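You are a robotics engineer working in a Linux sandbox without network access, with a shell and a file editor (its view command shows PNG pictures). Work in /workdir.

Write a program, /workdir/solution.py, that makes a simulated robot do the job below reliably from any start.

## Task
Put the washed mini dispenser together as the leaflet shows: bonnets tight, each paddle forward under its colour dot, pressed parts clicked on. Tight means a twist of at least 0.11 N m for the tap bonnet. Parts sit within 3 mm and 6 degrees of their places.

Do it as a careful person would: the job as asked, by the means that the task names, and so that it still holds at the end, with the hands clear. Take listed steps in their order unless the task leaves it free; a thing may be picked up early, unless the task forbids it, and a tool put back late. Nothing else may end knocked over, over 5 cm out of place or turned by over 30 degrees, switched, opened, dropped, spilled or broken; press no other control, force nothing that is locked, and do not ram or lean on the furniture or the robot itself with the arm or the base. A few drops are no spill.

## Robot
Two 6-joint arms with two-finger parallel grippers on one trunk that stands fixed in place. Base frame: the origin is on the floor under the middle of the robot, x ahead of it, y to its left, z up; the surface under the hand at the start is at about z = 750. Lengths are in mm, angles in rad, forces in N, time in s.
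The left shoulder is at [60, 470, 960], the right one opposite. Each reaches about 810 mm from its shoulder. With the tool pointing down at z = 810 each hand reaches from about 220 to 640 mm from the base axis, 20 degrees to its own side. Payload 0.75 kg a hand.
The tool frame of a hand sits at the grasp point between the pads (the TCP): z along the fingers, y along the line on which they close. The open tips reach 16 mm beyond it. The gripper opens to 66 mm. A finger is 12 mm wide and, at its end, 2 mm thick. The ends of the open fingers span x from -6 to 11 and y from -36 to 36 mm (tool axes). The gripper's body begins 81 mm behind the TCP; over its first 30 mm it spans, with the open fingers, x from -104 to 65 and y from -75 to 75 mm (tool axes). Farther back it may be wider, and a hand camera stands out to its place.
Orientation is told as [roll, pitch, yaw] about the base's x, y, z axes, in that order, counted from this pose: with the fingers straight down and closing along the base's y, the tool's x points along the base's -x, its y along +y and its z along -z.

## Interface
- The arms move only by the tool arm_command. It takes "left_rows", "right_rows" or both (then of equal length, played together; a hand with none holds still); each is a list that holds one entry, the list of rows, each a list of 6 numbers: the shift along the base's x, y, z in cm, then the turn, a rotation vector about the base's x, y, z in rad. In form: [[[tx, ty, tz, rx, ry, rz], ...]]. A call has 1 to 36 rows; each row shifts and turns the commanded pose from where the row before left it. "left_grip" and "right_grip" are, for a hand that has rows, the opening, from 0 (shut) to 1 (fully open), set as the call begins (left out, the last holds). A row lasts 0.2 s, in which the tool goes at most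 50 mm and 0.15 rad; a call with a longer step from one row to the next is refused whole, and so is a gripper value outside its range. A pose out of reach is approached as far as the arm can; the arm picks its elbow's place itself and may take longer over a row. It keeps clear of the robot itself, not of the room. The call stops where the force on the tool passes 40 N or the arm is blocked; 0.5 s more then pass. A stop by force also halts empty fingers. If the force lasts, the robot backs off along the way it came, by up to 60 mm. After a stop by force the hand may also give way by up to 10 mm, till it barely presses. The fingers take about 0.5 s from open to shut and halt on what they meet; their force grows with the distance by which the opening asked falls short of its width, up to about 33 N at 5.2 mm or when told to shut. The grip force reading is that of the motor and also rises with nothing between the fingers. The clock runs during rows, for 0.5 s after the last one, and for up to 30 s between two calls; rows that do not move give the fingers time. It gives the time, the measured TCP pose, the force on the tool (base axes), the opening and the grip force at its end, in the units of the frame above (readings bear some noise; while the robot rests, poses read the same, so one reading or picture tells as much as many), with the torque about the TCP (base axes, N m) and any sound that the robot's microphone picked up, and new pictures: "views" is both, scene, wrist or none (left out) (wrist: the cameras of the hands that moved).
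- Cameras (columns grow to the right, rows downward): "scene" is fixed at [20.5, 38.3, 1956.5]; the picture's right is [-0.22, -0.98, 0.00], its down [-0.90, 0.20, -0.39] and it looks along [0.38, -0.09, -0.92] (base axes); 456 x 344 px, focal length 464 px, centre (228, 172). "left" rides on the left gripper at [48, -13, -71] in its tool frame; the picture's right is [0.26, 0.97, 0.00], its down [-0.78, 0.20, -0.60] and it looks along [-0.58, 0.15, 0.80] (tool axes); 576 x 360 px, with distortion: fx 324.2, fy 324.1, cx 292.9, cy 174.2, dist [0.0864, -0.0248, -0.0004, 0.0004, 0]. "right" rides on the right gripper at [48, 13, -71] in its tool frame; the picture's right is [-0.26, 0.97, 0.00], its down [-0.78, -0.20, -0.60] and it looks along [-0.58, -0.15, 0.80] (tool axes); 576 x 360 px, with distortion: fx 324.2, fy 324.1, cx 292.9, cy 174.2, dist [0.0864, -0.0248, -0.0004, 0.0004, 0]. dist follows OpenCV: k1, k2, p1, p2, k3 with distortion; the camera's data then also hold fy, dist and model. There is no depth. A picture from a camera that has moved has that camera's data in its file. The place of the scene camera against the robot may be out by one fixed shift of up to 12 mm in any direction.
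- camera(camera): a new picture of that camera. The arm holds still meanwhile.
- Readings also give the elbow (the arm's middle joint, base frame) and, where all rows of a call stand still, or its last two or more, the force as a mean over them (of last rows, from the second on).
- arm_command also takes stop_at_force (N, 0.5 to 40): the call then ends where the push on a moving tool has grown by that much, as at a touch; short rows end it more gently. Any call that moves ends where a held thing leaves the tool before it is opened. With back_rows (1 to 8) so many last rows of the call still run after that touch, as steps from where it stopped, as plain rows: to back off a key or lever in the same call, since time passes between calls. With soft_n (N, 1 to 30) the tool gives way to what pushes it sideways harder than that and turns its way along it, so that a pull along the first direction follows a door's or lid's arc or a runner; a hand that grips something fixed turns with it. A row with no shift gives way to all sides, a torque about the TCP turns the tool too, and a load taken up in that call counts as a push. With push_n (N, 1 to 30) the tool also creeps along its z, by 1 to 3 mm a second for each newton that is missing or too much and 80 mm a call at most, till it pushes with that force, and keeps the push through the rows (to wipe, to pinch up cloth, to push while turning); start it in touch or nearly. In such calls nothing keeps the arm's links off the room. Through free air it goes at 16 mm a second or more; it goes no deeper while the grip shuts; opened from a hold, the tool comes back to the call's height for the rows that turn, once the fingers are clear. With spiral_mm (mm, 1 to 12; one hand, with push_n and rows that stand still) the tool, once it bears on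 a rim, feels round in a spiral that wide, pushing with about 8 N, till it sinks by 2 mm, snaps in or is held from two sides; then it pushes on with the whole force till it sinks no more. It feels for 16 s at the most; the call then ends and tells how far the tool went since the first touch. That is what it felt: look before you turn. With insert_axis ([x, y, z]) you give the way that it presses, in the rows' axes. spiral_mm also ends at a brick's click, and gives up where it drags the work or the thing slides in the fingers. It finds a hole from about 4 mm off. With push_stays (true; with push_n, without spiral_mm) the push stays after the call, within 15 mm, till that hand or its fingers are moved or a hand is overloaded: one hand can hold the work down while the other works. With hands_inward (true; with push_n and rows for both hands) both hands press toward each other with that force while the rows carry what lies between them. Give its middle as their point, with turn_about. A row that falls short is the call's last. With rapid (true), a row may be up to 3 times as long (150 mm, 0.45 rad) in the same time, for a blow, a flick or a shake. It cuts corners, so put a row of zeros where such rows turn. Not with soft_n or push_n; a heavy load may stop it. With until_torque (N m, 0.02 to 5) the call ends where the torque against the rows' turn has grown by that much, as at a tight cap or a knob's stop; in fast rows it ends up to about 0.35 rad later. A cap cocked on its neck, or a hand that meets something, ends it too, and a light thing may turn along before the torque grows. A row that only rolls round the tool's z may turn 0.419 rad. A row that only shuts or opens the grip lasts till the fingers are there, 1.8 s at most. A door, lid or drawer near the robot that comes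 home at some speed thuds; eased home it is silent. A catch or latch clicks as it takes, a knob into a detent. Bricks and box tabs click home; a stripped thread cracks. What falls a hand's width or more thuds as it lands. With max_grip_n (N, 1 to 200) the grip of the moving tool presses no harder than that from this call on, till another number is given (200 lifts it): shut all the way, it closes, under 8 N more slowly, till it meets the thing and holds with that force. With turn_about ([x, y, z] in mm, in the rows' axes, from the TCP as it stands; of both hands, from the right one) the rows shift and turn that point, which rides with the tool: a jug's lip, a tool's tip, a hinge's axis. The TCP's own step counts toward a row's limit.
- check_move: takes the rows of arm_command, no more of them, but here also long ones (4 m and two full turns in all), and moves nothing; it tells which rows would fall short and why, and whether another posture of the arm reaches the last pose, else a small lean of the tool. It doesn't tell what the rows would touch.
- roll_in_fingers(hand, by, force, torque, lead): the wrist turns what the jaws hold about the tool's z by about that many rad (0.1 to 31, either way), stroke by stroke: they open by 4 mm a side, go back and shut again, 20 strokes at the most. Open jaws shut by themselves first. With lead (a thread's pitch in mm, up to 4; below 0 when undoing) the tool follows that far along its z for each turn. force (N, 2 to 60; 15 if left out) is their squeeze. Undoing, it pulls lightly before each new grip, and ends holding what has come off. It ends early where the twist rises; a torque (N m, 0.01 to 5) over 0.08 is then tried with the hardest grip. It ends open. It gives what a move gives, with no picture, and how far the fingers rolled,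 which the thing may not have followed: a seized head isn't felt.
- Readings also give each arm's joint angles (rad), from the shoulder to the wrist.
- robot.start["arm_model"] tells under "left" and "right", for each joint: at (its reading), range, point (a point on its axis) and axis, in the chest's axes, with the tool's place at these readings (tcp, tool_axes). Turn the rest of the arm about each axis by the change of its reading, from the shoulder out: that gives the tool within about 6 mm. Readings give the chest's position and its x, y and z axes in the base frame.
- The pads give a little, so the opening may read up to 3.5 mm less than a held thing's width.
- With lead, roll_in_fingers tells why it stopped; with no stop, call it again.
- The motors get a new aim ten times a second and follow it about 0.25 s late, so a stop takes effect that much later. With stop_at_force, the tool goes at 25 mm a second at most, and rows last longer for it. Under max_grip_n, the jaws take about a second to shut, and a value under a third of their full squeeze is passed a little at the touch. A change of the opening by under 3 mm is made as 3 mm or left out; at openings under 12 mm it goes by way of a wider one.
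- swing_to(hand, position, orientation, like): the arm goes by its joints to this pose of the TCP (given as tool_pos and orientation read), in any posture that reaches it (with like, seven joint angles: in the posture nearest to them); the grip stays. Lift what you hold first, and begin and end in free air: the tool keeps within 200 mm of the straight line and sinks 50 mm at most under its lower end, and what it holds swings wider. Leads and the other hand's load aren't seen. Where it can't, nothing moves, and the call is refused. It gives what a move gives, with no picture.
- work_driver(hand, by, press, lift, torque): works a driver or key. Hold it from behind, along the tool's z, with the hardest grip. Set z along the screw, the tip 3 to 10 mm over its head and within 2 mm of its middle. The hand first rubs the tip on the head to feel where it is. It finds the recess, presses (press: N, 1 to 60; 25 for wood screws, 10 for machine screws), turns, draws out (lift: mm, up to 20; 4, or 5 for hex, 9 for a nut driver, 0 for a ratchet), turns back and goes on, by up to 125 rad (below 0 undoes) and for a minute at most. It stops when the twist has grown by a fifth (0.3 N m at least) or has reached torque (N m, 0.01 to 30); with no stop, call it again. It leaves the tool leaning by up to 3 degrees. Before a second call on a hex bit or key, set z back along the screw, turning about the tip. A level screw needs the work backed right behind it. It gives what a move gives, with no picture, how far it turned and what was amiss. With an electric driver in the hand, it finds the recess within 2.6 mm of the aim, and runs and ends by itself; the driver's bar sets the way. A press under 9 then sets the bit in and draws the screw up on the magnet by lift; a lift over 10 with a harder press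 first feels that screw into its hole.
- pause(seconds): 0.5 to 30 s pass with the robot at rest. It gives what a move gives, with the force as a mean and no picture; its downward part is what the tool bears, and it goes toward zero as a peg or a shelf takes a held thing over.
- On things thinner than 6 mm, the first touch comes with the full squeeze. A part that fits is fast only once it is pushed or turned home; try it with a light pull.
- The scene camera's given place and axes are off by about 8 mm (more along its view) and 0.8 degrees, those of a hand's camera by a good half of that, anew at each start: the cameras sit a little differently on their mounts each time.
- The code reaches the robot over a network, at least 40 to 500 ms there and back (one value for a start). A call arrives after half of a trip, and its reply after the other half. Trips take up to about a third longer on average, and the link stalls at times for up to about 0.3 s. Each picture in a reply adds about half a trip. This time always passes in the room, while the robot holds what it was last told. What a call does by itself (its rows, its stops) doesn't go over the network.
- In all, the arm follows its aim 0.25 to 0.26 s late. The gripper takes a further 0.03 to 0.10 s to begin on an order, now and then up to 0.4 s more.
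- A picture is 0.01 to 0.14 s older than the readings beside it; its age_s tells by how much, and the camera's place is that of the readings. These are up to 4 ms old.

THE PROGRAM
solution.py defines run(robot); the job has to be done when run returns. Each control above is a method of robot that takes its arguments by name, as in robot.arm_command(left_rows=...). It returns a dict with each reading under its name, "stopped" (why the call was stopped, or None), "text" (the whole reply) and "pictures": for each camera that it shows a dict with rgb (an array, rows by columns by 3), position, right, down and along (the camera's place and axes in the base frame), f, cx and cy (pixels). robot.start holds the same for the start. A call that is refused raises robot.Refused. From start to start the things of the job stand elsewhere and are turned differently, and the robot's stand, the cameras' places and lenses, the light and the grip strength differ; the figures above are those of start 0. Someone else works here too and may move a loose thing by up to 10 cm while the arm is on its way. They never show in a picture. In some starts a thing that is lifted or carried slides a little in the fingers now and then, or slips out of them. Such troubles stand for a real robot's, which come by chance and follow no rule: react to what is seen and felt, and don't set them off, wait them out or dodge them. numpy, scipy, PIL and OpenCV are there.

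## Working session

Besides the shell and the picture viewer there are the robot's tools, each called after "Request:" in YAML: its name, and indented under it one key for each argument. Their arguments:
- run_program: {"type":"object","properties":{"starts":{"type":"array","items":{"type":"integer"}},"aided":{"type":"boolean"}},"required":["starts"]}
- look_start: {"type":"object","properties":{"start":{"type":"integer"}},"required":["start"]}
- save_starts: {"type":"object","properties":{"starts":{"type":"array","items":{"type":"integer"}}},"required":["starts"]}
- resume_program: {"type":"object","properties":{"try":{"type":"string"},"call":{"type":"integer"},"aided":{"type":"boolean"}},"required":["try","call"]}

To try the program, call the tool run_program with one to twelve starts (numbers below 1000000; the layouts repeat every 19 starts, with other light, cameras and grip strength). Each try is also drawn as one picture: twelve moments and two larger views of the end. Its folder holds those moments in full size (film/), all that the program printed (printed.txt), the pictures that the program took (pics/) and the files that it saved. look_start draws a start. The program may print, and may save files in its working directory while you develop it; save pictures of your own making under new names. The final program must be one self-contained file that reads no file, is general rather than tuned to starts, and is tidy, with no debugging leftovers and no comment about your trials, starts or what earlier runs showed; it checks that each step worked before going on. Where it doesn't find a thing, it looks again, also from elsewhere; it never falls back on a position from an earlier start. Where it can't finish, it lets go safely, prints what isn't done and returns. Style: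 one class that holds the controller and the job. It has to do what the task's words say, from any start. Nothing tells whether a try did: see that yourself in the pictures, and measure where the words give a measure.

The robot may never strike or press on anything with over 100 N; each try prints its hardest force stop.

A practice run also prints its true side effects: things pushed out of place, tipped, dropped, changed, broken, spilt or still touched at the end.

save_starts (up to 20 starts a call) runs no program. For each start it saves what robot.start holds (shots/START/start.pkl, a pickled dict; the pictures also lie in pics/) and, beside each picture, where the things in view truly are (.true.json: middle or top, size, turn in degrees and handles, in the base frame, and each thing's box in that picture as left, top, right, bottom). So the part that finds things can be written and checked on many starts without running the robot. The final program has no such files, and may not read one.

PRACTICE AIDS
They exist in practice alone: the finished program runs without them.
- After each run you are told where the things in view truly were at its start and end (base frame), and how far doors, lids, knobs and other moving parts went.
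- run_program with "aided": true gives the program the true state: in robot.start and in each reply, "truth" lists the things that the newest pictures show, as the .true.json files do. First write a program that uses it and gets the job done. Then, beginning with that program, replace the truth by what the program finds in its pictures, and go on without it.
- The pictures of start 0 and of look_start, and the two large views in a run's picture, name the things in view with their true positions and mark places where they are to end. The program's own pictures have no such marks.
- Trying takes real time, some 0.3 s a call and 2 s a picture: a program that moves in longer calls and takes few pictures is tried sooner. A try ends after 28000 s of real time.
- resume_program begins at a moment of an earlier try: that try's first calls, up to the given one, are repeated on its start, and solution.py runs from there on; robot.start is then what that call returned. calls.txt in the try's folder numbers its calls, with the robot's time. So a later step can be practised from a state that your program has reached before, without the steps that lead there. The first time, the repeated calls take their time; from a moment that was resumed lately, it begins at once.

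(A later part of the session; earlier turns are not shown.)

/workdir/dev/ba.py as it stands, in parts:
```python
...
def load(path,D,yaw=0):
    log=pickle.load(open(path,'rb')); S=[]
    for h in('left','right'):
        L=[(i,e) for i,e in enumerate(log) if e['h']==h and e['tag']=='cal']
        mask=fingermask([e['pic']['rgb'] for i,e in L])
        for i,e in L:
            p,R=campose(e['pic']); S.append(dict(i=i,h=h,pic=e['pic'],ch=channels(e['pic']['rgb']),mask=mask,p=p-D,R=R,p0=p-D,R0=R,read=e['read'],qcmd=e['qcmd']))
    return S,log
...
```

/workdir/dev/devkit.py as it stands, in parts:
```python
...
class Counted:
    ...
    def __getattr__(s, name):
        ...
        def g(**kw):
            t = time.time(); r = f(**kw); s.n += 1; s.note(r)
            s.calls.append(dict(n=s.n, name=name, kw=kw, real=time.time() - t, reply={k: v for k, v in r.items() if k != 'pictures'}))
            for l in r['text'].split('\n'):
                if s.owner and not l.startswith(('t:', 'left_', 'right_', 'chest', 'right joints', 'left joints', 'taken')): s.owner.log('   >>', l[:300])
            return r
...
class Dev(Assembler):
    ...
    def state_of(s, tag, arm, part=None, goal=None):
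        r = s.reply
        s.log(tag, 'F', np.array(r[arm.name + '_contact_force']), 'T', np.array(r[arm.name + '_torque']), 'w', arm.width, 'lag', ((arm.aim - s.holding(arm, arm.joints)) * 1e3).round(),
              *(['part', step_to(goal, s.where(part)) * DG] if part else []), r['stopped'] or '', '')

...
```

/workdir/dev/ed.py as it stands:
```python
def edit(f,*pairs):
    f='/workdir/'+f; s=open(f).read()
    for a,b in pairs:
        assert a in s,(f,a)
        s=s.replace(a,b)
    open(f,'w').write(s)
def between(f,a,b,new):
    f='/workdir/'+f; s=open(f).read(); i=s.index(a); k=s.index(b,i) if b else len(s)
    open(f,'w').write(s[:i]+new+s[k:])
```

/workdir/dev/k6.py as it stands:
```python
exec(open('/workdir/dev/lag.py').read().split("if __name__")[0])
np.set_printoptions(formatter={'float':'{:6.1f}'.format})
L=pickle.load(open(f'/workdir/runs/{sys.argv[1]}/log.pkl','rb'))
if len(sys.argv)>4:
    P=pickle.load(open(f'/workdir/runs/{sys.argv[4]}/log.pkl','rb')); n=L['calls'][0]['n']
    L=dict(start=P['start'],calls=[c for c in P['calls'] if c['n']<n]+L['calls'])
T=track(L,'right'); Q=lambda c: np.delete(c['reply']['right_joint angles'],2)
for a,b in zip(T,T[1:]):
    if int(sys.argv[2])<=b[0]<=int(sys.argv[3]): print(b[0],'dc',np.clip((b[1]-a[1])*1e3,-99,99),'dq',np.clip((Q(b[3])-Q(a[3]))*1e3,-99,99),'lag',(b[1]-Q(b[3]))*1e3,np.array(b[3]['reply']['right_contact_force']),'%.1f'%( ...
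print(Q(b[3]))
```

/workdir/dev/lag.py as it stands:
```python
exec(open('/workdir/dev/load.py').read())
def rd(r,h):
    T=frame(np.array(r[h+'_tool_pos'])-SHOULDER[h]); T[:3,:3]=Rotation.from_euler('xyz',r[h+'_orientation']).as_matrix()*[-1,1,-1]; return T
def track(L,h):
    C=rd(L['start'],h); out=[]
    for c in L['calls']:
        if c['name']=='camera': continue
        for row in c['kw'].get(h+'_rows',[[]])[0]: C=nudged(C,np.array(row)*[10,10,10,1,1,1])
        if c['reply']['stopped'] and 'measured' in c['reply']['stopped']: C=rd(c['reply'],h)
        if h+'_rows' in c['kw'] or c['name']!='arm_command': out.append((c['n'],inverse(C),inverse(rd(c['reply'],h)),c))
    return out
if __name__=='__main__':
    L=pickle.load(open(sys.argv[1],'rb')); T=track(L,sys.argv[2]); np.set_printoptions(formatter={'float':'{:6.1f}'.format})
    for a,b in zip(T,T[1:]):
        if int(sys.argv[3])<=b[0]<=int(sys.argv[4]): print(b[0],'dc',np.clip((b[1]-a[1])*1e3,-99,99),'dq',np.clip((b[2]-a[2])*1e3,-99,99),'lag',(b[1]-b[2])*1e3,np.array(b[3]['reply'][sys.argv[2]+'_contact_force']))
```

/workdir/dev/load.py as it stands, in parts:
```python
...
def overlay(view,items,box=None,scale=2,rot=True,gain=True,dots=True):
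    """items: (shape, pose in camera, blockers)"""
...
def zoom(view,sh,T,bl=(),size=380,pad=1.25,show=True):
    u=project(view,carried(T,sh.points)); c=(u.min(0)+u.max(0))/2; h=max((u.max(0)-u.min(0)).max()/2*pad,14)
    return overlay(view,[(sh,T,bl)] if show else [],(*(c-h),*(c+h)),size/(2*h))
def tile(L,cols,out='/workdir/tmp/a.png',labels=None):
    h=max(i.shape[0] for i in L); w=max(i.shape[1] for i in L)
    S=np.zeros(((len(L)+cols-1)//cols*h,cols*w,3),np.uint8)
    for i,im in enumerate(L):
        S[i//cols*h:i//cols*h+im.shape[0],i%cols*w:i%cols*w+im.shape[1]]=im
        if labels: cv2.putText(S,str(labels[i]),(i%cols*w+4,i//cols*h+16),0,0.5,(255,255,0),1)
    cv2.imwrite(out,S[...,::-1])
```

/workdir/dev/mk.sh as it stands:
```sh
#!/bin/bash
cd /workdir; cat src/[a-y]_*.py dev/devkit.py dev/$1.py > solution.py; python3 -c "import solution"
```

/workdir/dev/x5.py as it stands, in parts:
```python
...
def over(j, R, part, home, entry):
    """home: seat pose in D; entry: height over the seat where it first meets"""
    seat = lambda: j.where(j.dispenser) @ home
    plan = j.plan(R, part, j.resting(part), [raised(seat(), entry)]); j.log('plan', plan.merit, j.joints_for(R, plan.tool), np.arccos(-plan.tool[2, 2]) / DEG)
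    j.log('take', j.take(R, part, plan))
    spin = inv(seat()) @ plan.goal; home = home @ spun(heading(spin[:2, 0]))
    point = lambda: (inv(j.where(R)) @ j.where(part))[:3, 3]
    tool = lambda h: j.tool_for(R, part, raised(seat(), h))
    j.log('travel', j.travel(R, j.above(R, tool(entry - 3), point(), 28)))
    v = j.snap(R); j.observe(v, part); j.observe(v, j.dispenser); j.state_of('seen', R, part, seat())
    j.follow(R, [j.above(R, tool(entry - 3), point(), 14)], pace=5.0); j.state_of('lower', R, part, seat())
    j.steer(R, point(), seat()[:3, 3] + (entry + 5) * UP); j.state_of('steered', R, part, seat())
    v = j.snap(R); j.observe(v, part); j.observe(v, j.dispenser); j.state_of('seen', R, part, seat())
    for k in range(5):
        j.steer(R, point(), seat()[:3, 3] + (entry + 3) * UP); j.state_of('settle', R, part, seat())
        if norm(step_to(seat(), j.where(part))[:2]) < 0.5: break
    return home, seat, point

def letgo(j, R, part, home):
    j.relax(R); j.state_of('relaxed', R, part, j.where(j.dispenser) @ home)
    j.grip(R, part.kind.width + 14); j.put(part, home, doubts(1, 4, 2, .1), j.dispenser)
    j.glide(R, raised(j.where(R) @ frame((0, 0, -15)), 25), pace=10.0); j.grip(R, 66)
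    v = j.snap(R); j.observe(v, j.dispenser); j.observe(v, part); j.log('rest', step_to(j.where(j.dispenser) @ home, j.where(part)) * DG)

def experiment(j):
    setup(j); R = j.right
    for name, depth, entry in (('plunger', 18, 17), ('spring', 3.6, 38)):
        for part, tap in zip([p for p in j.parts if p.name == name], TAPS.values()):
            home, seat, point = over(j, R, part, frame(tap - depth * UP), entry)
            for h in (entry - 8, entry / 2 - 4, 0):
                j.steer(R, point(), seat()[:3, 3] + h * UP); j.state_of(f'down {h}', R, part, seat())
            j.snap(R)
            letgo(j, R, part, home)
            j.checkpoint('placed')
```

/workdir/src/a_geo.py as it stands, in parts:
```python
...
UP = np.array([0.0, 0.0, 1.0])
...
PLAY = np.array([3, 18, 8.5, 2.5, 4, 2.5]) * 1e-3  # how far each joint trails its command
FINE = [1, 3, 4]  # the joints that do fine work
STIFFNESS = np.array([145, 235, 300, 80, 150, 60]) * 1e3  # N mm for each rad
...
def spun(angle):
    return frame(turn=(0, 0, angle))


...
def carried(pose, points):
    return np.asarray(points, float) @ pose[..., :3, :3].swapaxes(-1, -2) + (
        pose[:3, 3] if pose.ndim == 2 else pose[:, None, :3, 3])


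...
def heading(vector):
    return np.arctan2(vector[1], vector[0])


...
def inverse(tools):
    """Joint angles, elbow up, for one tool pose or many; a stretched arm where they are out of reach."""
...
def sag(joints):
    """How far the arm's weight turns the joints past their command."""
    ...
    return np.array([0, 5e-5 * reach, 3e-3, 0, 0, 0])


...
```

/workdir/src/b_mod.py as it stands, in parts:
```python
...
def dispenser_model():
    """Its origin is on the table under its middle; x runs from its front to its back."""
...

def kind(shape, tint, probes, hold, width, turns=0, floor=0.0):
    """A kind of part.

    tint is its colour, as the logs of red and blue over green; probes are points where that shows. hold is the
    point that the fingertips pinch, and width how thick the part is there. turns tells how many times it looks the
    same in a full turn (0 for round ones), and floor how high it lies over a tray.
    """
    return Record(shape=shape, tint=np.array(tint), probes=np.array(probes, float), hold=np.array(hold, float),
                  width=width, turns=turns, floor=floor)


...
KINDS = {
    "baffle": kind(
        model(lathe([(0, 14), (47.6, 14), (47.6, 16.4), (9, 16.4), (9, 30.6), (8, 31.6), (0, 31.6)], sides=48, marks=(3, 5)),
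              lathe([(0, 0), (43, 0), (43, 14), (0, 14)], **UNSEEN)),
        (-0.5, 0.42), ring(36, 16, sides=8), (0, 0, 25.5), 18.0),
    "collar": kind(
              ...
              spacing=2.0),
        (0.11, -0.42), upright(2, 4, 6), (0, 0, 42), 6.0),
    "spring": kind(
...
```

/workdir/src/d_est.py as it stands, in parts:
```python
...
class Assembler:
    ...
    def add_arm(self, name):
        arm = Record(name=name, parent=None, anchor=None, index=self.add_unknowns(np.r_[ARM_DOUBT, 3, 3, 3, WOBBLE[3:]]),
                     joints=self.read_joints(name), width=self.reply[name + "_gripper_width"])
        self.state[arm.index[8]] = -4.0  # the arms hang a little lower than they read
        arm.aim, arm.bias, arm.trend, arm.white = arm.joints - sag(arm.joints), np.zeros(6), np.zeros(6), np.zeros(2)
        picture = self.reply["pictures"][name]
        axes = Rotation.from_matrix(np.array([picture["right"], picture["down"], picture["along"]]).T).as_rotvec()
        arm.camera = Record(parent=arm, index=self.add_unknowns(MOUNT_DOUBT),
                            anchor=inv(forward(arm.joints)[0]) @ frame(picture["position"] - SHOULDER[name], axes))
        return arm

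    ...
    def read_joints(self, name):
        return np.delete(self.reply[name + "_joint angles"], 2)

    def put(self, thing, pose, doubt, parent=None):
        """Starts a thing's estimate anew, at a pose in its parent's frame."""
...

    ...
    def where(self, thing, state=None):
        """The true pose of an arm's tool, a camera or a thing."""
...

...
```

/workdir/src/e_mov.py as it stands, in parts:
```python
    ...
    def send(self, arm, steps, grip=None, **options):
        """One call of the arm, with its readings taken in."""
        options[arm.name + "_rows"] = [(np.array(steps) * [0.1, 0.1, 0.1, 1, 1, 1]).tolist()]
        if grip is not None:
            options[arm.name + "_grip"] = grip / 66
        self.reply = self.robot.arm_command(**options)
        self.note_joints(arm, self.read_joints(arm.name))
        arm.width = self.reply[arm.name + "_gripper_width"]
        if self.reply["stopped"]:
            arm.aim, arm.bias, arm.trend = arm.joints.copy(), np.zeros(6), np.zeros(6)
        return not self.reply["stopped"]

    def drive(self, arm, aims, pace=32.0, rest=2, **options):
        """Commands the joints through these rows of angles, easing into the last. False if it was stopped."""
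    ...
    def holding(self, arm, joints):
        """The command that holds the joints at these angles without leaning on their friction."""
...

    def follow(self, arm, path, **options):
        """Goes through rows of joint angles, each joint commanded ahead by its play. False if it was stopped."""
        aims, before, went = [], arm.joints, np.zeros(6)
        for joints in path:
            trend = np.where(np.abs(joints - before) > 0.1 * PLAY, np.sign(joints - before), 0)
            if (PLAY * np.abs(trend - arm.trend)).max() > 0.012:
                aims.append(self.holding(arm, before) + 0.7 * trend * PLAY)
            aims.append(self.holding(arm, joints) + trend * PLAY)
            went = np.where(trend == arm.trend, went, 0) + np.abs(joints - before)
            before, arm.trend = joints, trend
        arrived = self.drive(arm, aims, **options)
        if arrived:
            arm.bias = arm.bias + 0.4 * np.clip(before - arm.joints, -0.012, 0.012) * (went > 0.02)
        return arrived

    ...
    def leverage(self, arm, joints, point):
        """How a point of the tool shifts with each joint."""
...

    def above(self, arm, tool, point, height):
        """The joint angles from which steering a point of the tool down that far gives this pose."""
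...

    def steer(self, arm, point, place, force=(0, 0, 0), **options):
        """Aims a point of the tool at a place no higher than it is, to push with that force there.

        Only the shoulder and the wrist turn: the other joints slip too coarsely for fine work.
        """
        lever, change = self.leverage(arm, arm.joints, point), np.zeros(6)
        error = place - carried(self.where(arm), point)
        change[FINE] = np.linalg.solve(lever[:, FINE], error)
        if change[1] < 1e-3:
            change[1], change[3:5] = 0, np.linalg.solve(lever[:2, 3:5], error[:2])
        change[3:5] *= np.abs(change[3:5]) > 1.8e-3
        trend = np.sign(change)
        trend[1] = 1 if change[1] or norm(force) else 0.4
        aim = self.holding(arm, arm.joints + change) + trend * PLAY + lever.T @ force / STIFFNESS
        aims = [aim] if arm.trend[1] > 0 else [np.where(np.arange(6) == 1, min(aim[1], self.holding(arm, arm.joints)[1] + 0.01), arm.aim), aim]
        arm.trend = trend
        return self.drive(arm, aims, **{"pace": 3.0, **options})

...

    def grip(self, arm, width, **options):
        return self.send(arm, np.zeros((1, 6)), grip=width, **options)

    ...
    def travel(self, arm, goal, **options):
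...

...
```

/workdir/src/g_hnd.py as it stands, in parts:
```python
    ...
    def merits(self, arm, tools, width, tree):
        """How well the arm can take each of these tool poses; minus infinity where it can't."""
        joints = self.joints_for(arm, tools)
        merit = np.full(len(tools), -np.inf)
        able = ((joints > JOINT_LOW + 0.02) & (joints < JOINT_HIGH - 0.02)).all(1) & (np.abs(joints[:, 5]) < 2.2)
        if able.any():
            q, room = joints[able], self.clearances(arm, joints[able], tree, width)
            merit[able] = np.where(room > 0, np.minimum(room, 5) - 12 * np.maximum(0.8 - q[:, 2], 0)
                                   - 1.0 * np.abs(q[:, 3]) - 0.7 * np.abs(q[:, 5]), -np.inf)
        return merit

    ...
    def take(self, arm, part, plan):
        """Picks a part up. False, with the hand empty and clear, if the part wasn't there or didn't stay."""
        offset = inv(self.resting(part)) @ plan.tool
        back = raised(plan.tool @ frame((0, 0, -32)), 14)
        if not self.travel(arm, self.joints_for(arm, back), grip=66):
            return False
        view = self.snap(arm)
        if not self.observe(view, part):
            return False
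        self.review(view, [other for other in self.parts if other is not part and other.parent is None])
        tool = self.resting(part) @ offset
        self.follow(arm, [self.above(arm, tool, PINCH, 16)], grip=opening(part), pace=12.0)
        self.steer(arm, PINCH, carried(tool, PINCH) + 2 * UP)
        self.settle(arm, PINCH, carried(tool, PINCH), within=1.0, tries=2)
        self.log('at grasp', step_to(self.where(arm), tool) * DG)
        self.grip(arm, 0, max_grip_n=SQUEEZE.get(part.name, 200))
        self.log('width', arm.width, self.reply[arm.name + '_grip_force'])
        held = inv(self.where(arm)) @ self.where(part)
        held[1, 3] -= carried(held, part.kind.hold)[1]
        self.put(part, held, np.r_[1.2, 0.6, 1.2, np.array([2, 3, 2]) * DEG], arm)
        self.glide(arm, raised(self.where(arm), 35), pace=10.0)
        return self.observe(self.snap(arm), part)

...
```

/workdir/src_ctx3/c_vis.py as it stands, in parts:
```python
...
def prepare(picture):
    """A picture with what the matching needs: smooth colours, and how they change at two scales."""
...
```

```bash
cd /workdir; for r in 013_start0 013_start3; do echo == $r; grep -n "stopped" runs/$r/dev.txt | cut -c1-260 | head -4; sed -n '1,/CHECKPOINT surveyed/p' runs/$r/dev.txt | grep -v "pic " | cut -c1-200 | head -12; done; python3 dev/k6.py 013_start0 0 24 | cut -c1-200
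```

```text
== 013_start0
7:[2 5s]    >> stopped in row 13 (right hand): the force on the tool passed its limit at 40 N (the readings are from after the stop) (hand on the other arm); the commanded pose is now the measured one
75:[28 99s]    >> stopped in row 24 (right hand): the force on the tool passed its limit at 40 N (the readings are from after the stop) (hand on the other arm); the commanded pose is now the measured one
194:[84 224s]    >> stopped in row 25 (right hand): the force on the tool passed its limit at 40 N (the readings are from after the stop) (hand on the other arm); the commanded pose is now the measured one
[1 2s]    >> left hand out of reach, approached as far as the arm can: row 2 (row 2: the arm is stretched; short by 17.0 mm and 0.0 rad)
[1 2s] park True
[2 5s]    >> right hand out of reach, approached as far as the arm can: row 12 (row 12: the arm would meet the other arm; short by 4.0 mm and 0.017 rad)
[2 5s]    >> stops so far: 1, the hardest at 40 N
[2 5s]    >> stopped in row 13 (right hand): the force on the tool passed its limit at 40 N (the readings are from after the stop) (hand on the other arm); the commanded pose is now the measured one
[3 8s]    >> stops so far: 1, the hardest at 40 N
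[4 11s]    >> stops so far: 1, the hardest at 40 N
[4 11s] find True [ 506.92 -108.54  750.  ]
[5 16s]    >> stops so far: 1, the hardest at 40 N
[6 19s]    >> stops so far: 1, the hardest at 40 N
[7 24s]    >> stops so far: 1, the hardest at 40 N
[8 27s]    >> stops so far: 1, the hardest at 40 N
== 013_start3
6:[2 6s]    >> stopped in row 10 (right hand): the force on the tool passed its limit at 40 N (the readings are from after the stop) (hand on the other arm); the commanded pose is now the measured one
184:[81 285s]    >> stopped in row 10 (right hand): the force on the tool passed its limit at 40 N (the readings are from after the stop); the commanded pose is now the measured one
185:[81 285s] settle F [-0.2 -1.6  0.9] T [-0.01 -0.08  0.04] w 0.0 lag [ 0. 29.  3.  0.  0.  0.] part [ 31.19 -57.24 180.42  71.59  52.65 -29.09] stopped in row 10 (right hand): the force on the tool passed its limit at 40 N (the readings are from after the s
188:[83 298s]    >> stopped in row 8 (right hand): the force on the tool passed its limit at 42 N (the readings are from after the stop); the commanded pose is now the measured one
[1 3s]    >> left hand out of reach, approached as far as the arm can: row 4 (row 4: joint 5 at its end (1 is at the shoulder); short by 4.0 mm and 0.0 rad)
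[1 3s] park True
[2 6s]    >> stops so far: 1, the hardest at 40 N
[2 6s]    >> stopped in row 10 (right hand): the force on the tool passed its limit at 40 N (the readings are from after the stop) (hand on the other arm); the commanded pose is now the measured one
[3 8s]    >> stops so far: 1, the hardest at 40 N
[4 12s]    >> stops so far: 1, the hardest at 40 N
[5 16s]    >> stops so far: 1, the hardest at 40 N
[6 19s]    >> stops so far: 1, the hardest at 40 N
[6 19s] find True [459.96  14.47 750.  ]
[7 24s]    >> stops so far: 1, the hardest at 40 N
[8 27s]    >> stops so far: 1, the hardest at 40 N
[9 30s]    >> right hand out of reach, approached as far as the arm can: row 8 (row 8: the arm would meet the other arm; short by 4.0 mm and 0.035 rad)
3 dc [  99.0   70.7  -80.5  -44.5   99.0   99.0] dq [  99.0   54.0  -63.0  -42.0   99.0   99.0] lag [  -1.4   15.7  -16.9   -2.6    8.0    8.1] [  -1.1   -8.6   -4.0] 2.2 8
4 dc [   0.0    0.0    0.0    0.0    0.0    0.0] dq [   0.0    0.0    0.0    0.0    0.0    0.0] lag [  -1.4   15.7  -16.9   -2.6    8.0    8.1] [  -1.0   -7.6   -4.0] 0.7 1
5 dc [ -99.0   98.0  -99.0   99.0  -41.7  -99.0] dq [ -99.0   99.0  -99.0   99.0  -12.0  -99.0] lag [   7.6   -0.3    2.4  -15.8  -21.7   -1.7] [ -10.2   -7.4   -7.8] 4.7 20
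6 dc [   0.0    0.0    0.0    0.0    0.0    0.0] dq [   0.0    2.0   -2.0    0.0    0.0    0.0] lag [   7.6   -2.3    4.4  -15.8  -21.7   -1.7] [  -9.0   -8.0   -5.5] 0.8 1
7 dc [  99.0  -99.0   99.0  -99.0  -99.0   99.0] dq [  99.0  -99.0   99.0  -99.0  -99.0   99.0] lag [  40.8   -4.9   -3.3  -10.8   -4.2  -16.4] [  16.1    2.3    6.9] 5.0 21
8 dc [   0.0    0.0    0.0    0.0    0.0    0.0] dq [   1.0    0.0    0.0    0.0    0.0    1.0] lag [  39.8   -4.9   -3.3  -10.8   -4.2  -17.4] [  15.4    1.6    5.0] 0.8 1
9 dc [ -99.0  -91.8  -52.2   99.0   42.7  -99.0] dq [ -99.0  -66.0  -61.0   99.0   66.0  -99.0] lag [   7.9  -30.7    5.5  -16.2  -27.5    3.6] [   0.5    0.4   -4.5] 4.7 20
10 dc [   0.0    0.0    0.0    0.0    0.0    0.0] dq [   0.0    0.0    0.0    0.0    0.0   -2.0] lag [   7.9  -30.7    5.5  -16.2  -27.5    5.6] [   0.1    1.5   -4.5] 0.8 1
11 dc [  99.0   99.0  -99.0  -99.0   99.0   99.0] dq [  99.0   99.0  -99.0  -99.0   99.0   99.0] lag [  14.3   17.7  -24.0  -10.2    2.8   11.1] [  -8.8  -14.2   -5.1] 3.7 15
12 dc [   0.0    0.0    0.0    0.0    0.0    0.0] dq [   0.0    1.0    0.0   -2.0    0.0    0.0] lag [  14.3   16.7  -24.0   -8.2    2.8   11.1] [  -7.7  -12.6   -5.4] 0.8 1
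13 dc [ -99.0  -99.0   99.0   19.9  -99.0  -99.0] dq [ -99.0  -99.0   99.0   28.0  -99.0  -99.0] lag [  10.1  -19.1   -0.7  -16.3  -14.7   15.5] [  10.0    3.2   -0.8] 4.0 16
14 dc [   0.0    0.0    0.0    0.0    0.0    0.0] dq [   0.0    0.0    0.0    0.0    0.0    0.0] lag [  10.1  -19.1   -0.7  -16.3  -14.7   15.5] [   9.3    2.7   -0.1] 0.7 1
15 dc [  99.0  -99.0   99.0   -4.8  -99.0   13.8] dq [  99.0  -99.0   99.0   -2.0  -97.0   10.0] lag [  18.9   -1.6    2.7  -19.1  -25.5   19.3] [   9.0    3.3   -0.2] 6.3 10
16 dc [   0.0    0.0    0.0    0.0    0.0    0.0] dq [   2.0    0.0    2.0    0.0    0.0    0.0] lag [  16.9   -1.6    0.7  -19.1  -25.5   19.3] [   7.9    3.1   -0.8] 0.7 1
17 dc [ -99.0  -91.2   99.0   -0.3  -13.9    6.7] dq [ -99.0  -91.0   99.0   -2.0  -13.0    2.0] lag [  18.5   -1.8    9.1  -17.4  -26.4   24.0] [   5.2    0.7   -2.0] 4.1 9
18 dc [   0.0    0.0    0.0    0.0    0.0    0.0] dq [   0.0    0.0    2.0    0.0    0.0    0.0] lag [  18.5   -1.8    7.1  -17.4  -26.4   24.0] [   4.9    1.8   -1.2] 0.8 1
19 dc [  99.0   99.0  -99.0   12.7  -99.0   99.0] dq [  99.0   99.0  -99.0   14.0  -99.0   99.0] lag [  14.6   22.7  -21.0  -18.7  -14.1   22.0] [  -7.8   -4.7    1.6] 4.3 13
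20 dc [   0.0    0.0    0.0    0.0    0.0    0.0] dq [   0.0    0.0   -2.0    0.0    0.0    0.0] lag [  14.6   22.7  -19.0  -18.7  -14.1   22.0] [  -5.7   -4.2    2.4] 0.7 1
21 dc [ -11.4   68.4   30.4   -3.6  -93.6   -0.6] dq [  -5.0   69.0   16.0    7.0  -91.0   -7.0] lag [   8.1   22.1   -4.6  -29.3  -16.7   28.4] [   2.0    0.5    4.3] 2.4 8
22 dc [   6.5   33.3   -2.1   -7.0  -36.7  -16.3] dq [   2.0   35.0    4.0   -8.0  -40.0   -9.0] lag [  12.6   20.4  -10.7  -28.3  -13.4   21.1] [  -1.1   -0.3    3.2] 2.3 9
23 dc [   2.0    3.3    4.0   -6.0  -11.3   -9.1] dq [   0.0    0.0    1.0   -4.0   -7.0  -17.0] lag [  14.6   23.7   -7.7  -30.3  -17.7   29.1] [   1.5    0.4    2.4] 1.4 4
24 dc [  -0.0  -12.2    1.0    0.7    4.4  -17.0] dq [   2.0    0.0    2.0   -2.0   -4.0   -9.0] lag [  12.6   11.6   -8.8  -27.6   -9.3   21.0] [   3.9    2.0    0.7] 1.3 4
[   0.7    0.5    1.1    0.1    1.6   -0.5]
```

View /workdir/runs/013_start3/film.png

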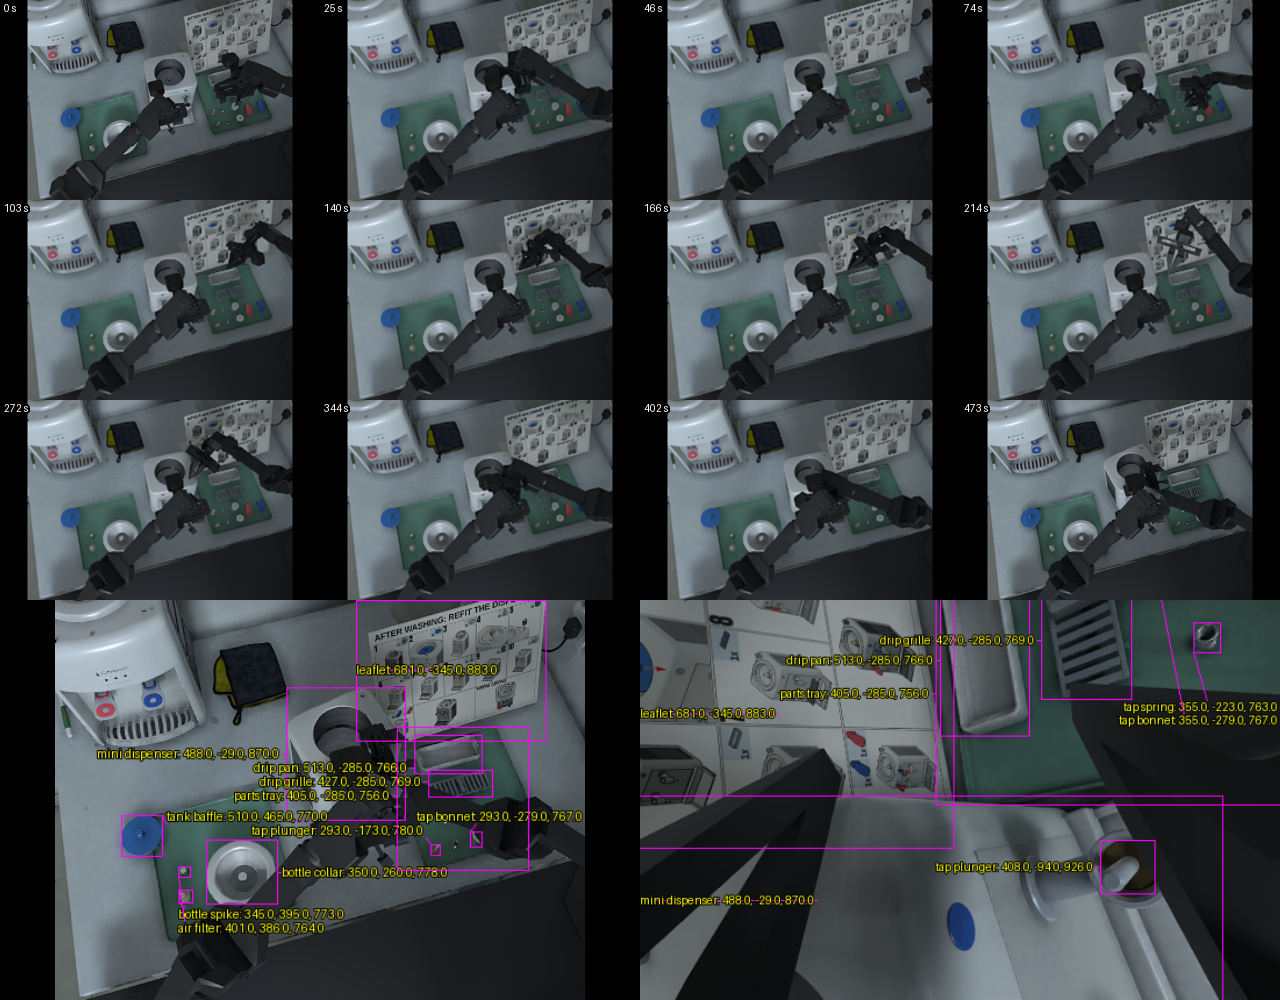

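```bash
cd /workdir; cat > dev/s3.py <<'E'
# s3.py RUN idx,idx,... [cols] [zoomname] : pictures with the fitted models drawn
exec(open('/workdir/dev/load.py').read())
log=pickle.load(open(f'/workdir/runs/{sys.argv[1]}/log.pkl','rb')); P=log['pics']
idx=[int(a) for a in sys.argv[2].split(',')] if ':' not in sys.argv[2] else list(range(*[int(a) for a in sys.argv[2].split(':')]))
cols=int(sys.argv[3]) if len(sys.argv)>3 else 2
zn=sys.argv[4] if len(sys.argv)>4 else None
DM=dispenser_model(); L=[]; lab=[]
for i in idx:
    p=P[i]; v=prepare(p['pic'])
    items=[(KINDS[n].shape if n in KINDS else DM,T,()) for n,ok,T in p['fits'] if n!='fingers']
    if zn:
        for n,ok,T in p['fits']:
            if n==zn: L+=[zoom(v,KINDS[n].shape,T,size=300,pad=1.5,show=False),zoom(v,KINDS[n].shape,T,size=300,pad=1.5)]; lab+=[f"{i} n{p['n']}",ok]; break
    else: L.append(overlay(v,items,scale=1 if len(idx)>2 else 1.5)); lab.append(f"{i} n{p['n']}")
tile(L,cols,labels=lab)
E
python3 dev/s3.py 013_start0 11,12,13 6 plunger; python3 - <<'E'
exec(open('/workdir/dev/lag.py').read().split("if __name__")[0])
L=pickle.load(open('/workdir/runs/008_start0/log.pkl','rb'))
for c in L['calls'][::9]:
    r=c['reply']
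    if 'left_joint angles' in r: print(inverse(rd(r,'left')), np.delete(r['left_joint angles'],2))
E
```

```text
[-0.08 -0.52  1.95 -0.    1.52 -0.07] [ 0.07 -0.52  1.94  0.    1.51  0.07]
[-0.07 -0.52  1.95 -0.    1.51 -0.08] [ 0.07 -0.52  1.95  0.    1.51  0.07]
[-0.07 -0.53  1.95 -0.    1.51 -0.07] [ 0.07 -0.52  1.95  0.    1.51  0.07]
[-0.07 -0.53  1.95 -0.    1.51 -0.07] [ 0.07 -0.53  1.95  0.    1.51  0.07]
[-0.07 -0.53  1.95 -0.    1.51 -0.07] [ 0.07 -0.53  1.95  0.    1.51  0.07]
[-0.07 -0.53  1.95 -0.    1.51 -0.07] [ 0.07 -0.53  1.95  0.    1.51  0.07]
[-0.07 -0.53  1.95 -0.    1.51 -0.07] [ 0.07 -0.53  1.95  0.    1.51  0.07]
[-0.07 -0.53  1.95 -0.    1.51 -0.07] [ 0.07 -0.53  1.95  0.    1.51  0.07]
[-0.07 -0.53  1.95 -0.    1.51 -0.07] [ 0.07 -0.53  1.95  0.    1.51  0.07]
[-0.07 -0.53  1.95 -0.    1.51 -0.07] [ 0.07 -0.53  1.95  0.    1.51  0.07]
[-0.77 -0.03  2.58  1.05  0.32 -1.2 ] [ 0.78 -0.03  2.58 -1.04  0.32  1.2 ]
[-1.15 -0.54  2.07  0.08  0.8   0.3 ] [ 1.15 -0.54  2.07 -0.07  0.8  -0.3 ]
```

View /workdir/tmp/a.png

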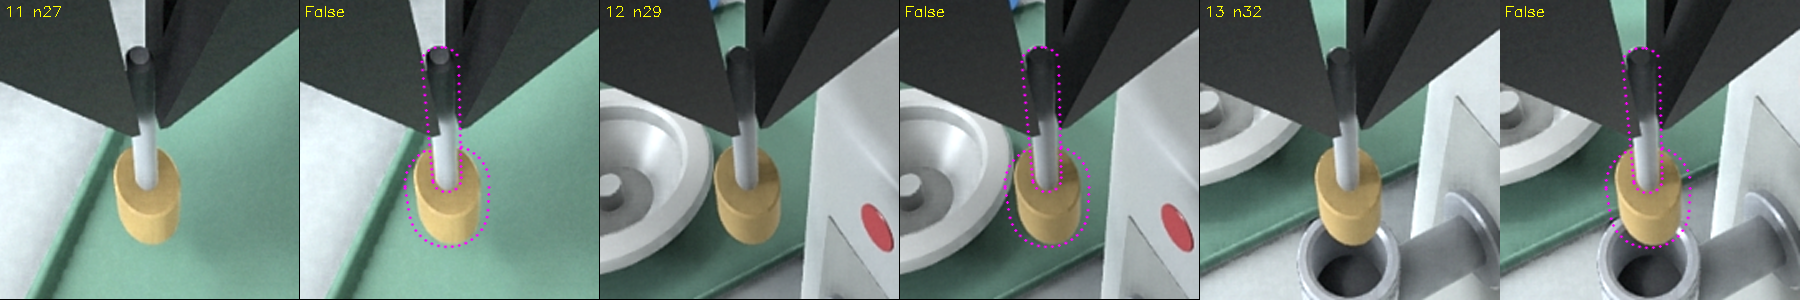

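```bash
cd /workdir; python3 - <<'E'
exec(open('dev/ed.py').read())
edit('src/d_est.py',
('''        return np.delete(self.reply[name + "_joint angles"], 2)
''','''        """The six angles that move; those of the left arm are read as in a mirror."""
        return np.delete(self.reply[name + "_joint angles"], 2) * ([-1, 1, 1, -1, 1, -1] if name == "left" else 1)
'''),
("        arm.aim, arm.bias, arm.trend, arm.white = arm.joints - sag(arm.joints), np.zeros(6), np.zeros(6), np.zeros(2)\n",
 "        arm.white = np.zeros(2)\n        self.restart(arm, 0.5)\n"))
edit('src/e_mov.py',
('''            arm.aim, arm.bias, arm.trend = arm.joints.copy(), np.zeros(6), np.zeros(6)
        return not self.reply["stopped"]
''','''            self.restart(arm, 1.0)
        return not self.reply["stopped"]

    @staticmethod
    def restart(arm, gain):
        """The command is now about where the arm is; by how much it is off will be learnt, at first with this gain."""
        arm.aim, arm.bias, arm.trend, arm.gain = arm.joints - sag(arm.joints), np.zeros(6), np.zeros(6), np.full(6, gain)

    @staticmethod
    def adapt(arm, wanted, moved):
        """Learns from how far the joints that moved freely have come to rest from where they were wanted."""
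        arm.bias = arm.bias + moved * arm.gain * np.clip(wanted - arm.joints, -0.04, 0.04)
        arm.gain = np.maximum(arm.gain / (1 + moved * arm.gain), 0.35)
'''),
("            arm.bias = arm.bias + 0.4 * np.clip(before - arm.joints, -0.012, 0.012) * (went > 0.02)\n","            self.adapt(arm, before, went > PLAY)\n"))
between('src/e_mov.py','    def steer(','    def grip(','''    def steer(self, arm, point, place, force=None, **options):
        """Aims a point of the tool at a place near by and no higher; in touch, to push with that force there.

        It turns few joints, as each of them sticks and slips by about a millimetre.
        """
        lever, error = self.leverage(arm, arm.joints, point), place - carried(self.where(arm), point)
        for used in (FINE, [1, 0, 4]):
            change = np.zeros(6)
            change[used] = np.linalg.solve(lever[:, used], error)
            if change[1] < 1e-3:
                change[1], change[used[1:]] = 0, np.linalg.solve(lever[:2, used[1:]], error[:2])
            if abs(change[3]) < 0.009:
                break
        change = np.clip(change, -0.12, 0.12) * (np.abs(change) > [1e-3, 0, 0, 1.8e-3, 1.8e-3, 0])
        wanted, trend = arm.joints + change, np.sign(change)
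        trend[1] = 1 if change[1] or force is not None else 0.4
        aim = self.holding(arm, wanted) + trend * PLAY + (0 if force is None else lever.T @ force / STIFFNESS)
        ready = arm.aim.copy()
        ready[1] = min(aim[1], self.holding(arm, arm.joints)[1] + 0.6 * PLAY[1])
        aims, arm.trend = [ready, aim] if ready[1] > arm.aim[1] + 0.004 else [aim], trend
        arrived = self.drive(arm, aims, **{"pace": 3.0, **options})
        if arrived and force is None:
            self.adapt(arm, wanted, change != 0)
        return arrived

    def settle(self, arm, point, place, within=0.5, tries=5):
        """Steers through free air till the point is over the place; gives how far to the side it still is."""
        for attempt in range(tries + 1):
            error = place - carried(self.where(arm), point)
            if (norm(error[:2]) < within and error[2] > -1.5) or attempt == tries or norm(error) > 50:
                return norm(error[:2])
            self.steer(arm, point, place)

''')
edit('src/g_hnd.py',("- 12 * np.maximum(0.8 - q[:, 2], 0)","- 12 * np.maximum(0.8 - q[:, [2, 4]], 0).sum(1)"),
("        held = inv(self.where(arm)) @ self.where(part)\n","""        held = inv(self.where(arm)) @ self.where(part)
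        if not part.kind.turns:
            held = held @ spun(heading(held[1, :2]) - np.pi / 2)
        part.shape = part.kind.pinched
"""))
edit('src/b_mod.py',("def kind(shape, tint, probes, hold, width, turns=0, floor=0.0):","def kind(shape, tint, probes, hold, width, turns=0, floor=0.0, squash=1.0):"),
("""    same in a full turn (0 for round ones), and floor how high it lies over a tray.
    \"\"\"
    return Record(shape=shape, tint""","""    same in a full turn (0 for round ones), floor how high it lies over a tray, and squash how a grip flattens it.
    \"\"\"
    edges = shape.edges * ([[1, squash, 1]] * 2 + [[squash, 1, squash]] * 2)
    pinched = Record(**{**vars(shape), "faces": shape.faces * [1, squash, 1], "edges": edges})
    return Record(shape=shape, pinched=pinched, tint"""),
("(0, 0, 42), 6.0),","(0, 0, 42), 6.0, squash=0.78),"))
edit('dev/devkit.py',("'taken')","'taken', 'stops so far')"))
edit('dev/x5.py',("(entry / 2 - 4, 0)","(entry / 2 - 4, 0)") if 0 else ("seat()[:3, 3] + h * UP); j.state_of(f'down","seat()[:3, 3] + h * UP, np.zeros(3)); j.state_of(f'down"),
("j.put(part, home,","part.shape = part.kind.shape; j.put(part, home,"),
("    j.log('take', j.take(R, part, plan))","    j.log('take', j.take(R, part, plan)); assert part.parent is R"),
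("    j.log('travel', j.travel(R, j.above(R, tool(entry - 3), point(), 28)))","    assert j.travel(R, j.above(R, tool(entry - 3), point(), 28))"))
edit('dev/s3.py',("KINDS[n].shape if n","KINDS[n].pinched if T[2,3]<135 and n=='plunger' else KINDS[n].shape if n"))
E
dev/mk.sh x5
```

```text
(no output)
```

Request:
run_program:
  starts: [0,3]
  aided: true

```text
start 0: the program ran to its end; ended at 237 s after 115 calls; force stops 0; side effects: none; picture: runs/014_start0/film.png
truly, at the start (base frame, mm): mini dispenser middle [501.0, -90.0, 870.0], turned -90.0 degrees; bottle collar middle [400.0, 160.0, 778.0], turned -90.0 degrees; tap plunger middle [343.0, -273.0, 780.0], turned -90.0 degrees; tap spring middle [343.0, -323.0, 763.0], turned -90.0 degrees; tap plunger middle [405.0, -273.0, 780.0], turned -90.0 degrees; tap spring middle [405.0, -323.0, 763.0], turned -90.0 degrees; drip pan middle [563.0, -385.0, 766.0], turned -90.0 degrees; drip grille middle [477.0, -385.0, 769.0], turned -90.0 degrees; tank baffle middle [534.0, 372.0, 770.0], turned 73.0 degrees; bottle spike middle [395.0, 295.0, 773.0], turned -90.0 degrees; air filter middle [505.0, 285.0, 764.0], turned -90.0 degrees; tap bonnet middle [343.0, -379.0, 767.0], turned -90.0 degrees; red paddle middle [375.0, -437.0, 764.0], turned -90.0 degrees; tap bonnet middle [405.0, -379.0, 767.0], turned -90.0 degrees; blue paddle middle [375.0, -497.0, 764.0], turned -90.0 degrees; parts tray middle [455.0, 205.0, 756.0], turned -90.0 degrees
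truly, at the end (base frame, mm): mini dispenser middle [500.0, -90.0, 870.0], turned -90.0 degrees; bottle collar middle [400.0, 160.0, 778.0], turned -90.0 degrees; tap plunger middle [409.0, -138.0, 926.0], turned -77.0 degrees; tap spring middle [409.0, -138.0, 923.0], turned -77.0 degrees; tap plunger middle [410.0, -42.0, 926.0], turned -1.0 degrees; drip pan middle [563.0, -385.0, 766.0], turned -90.0 degrees; drip grille middle [477.0, -385.0, 769.0], turned -90.0 degrees; tank baffle middle [534.0, 372.0, 770.0], turned 73.0 degrees; bottle spike middle [395.0, 295.0, 773.0], turned -90.0 degrees; air filter middle [505.0, 285.0, 764.0], turned -90.0 degrees; tap bonnet middle [343.0, -379.0, 767.0], turned -90.0 degrees; tap bonnet middle [405.0, -379.0, 767.0], turned -90.0 degrees; blue paddle middle [375.0, -497.0, 764.0], turned -90.0 degrees; parts tray middle [455.0, -385.0, 756.0], turned -90.0 degrees; parts tray middle [455.0, 205.0, 756.0], turned -90.0 degrees
calls 115 pics 34 real 357

start 3: the program ran to its end; ended at 223 s after 93 calls; force stops 0; side effects: mini is still touched; picture: runs/014_start3/film.png
truly, at the start (base frame, mm): mini dispenser middle [466.0, -3.0, 870.0], turned -94.0 degrees; bottle collar middle [350.0, 260.0, 778.0], turned -90.0 degrees; tap plunger middle [293.0, -173.0, 780.0], turned -90.0 degrees; tap spring middle [293.0, -223.0, 763.0], turned -90.0 degrees; tap plunger middle [355.0, -173.0, 780.0], turned -90.0 degrees; tap spring middle [355.0, -223.0, 763.0], turned -90.0 degrees; drip pan middle [513.0, -285.0, 766.0], turned -90.0 degrees; drip grille middle [427.0, -285.0, 769.0], turned -90.0 degrees; tank baffle middle [510.0, 465.0, 770.0], turned 167.0 degrees; bottle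 spike middle [345.0, 395.0, 773.0], turned -90.0 degrees; air filter middle [401.0, 386.0, 764.0], turned -128.0 degrees; tap bonnet middle [293.0, -279.0, 767.0], turned -90.0 degrees; red paddle middle [325.0, -337.0, 764.0], turned -90.0 degrees; tap bonnet middle [355.0, -279.0, 767.0], turned -90.0 degrees; blue paddle middle [325.0, -397.0, 764.0], turned -90.0 degrees; parts tray middle [405.0, -285.0, 756.0], turned -90.0 degrees
truly, at the end (base frame, mm): mini dispenser middle [466.0, -3.0, 870.0], turned -94.0 degrees; bottle collar middle [350.0, 260.0, 778.0], turned -90.0 degrees; tap plunger middle [379.0, 51.0, 926.0], turned -167.0 degrees; tap spring middle [380.0, 52.0, 923.0], turned -155.0 degrees; drip pan middle [513.0, -285.0, 766.0], turned -90.0 degrees; drip grille middle [427.0, -285.0, 769.0], turned -90.0 degrees; tank baffle middle [510.0, 465.0, 770.0], turned 167.0 degrees; bottle spike middle [345.0, 395.0, 773.0], turned -90.0 degrees; air filter middle [401.0, 386.0, 764.0], turned -128.0 degrees; tap bonnet middle [293.0, -279.0, 767.0], turned -90.0 degrees; parts tray middle [405.0, 305.0, 756.0], turned -90.0 degrees; parts tray middle [405.0, -285.0, 756.0], turned -90.0 degrees
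Traceback (most recent call last):
  File "solution.py", line 1104, in run
    experiment(j)
    ~~~~~~~~~~^^^
  File "solution.py", line 1148, in experiment
    home, seat, point = over(j, R, part, frame(tap - depth * UP), entry)
                        ~~~~^^^^^^^^^^^^^^^^^^^^^^^^^^^^^^^^^^^^^^^^^^^^
  File "solution.py", line 1124, in over
    j.log('take', j.take(R, part, plan)); assert part.parent is R
                                                 ^^^^^^^^^^^^^^^^
AssertionError
calls 93 pics 28 real 325
```

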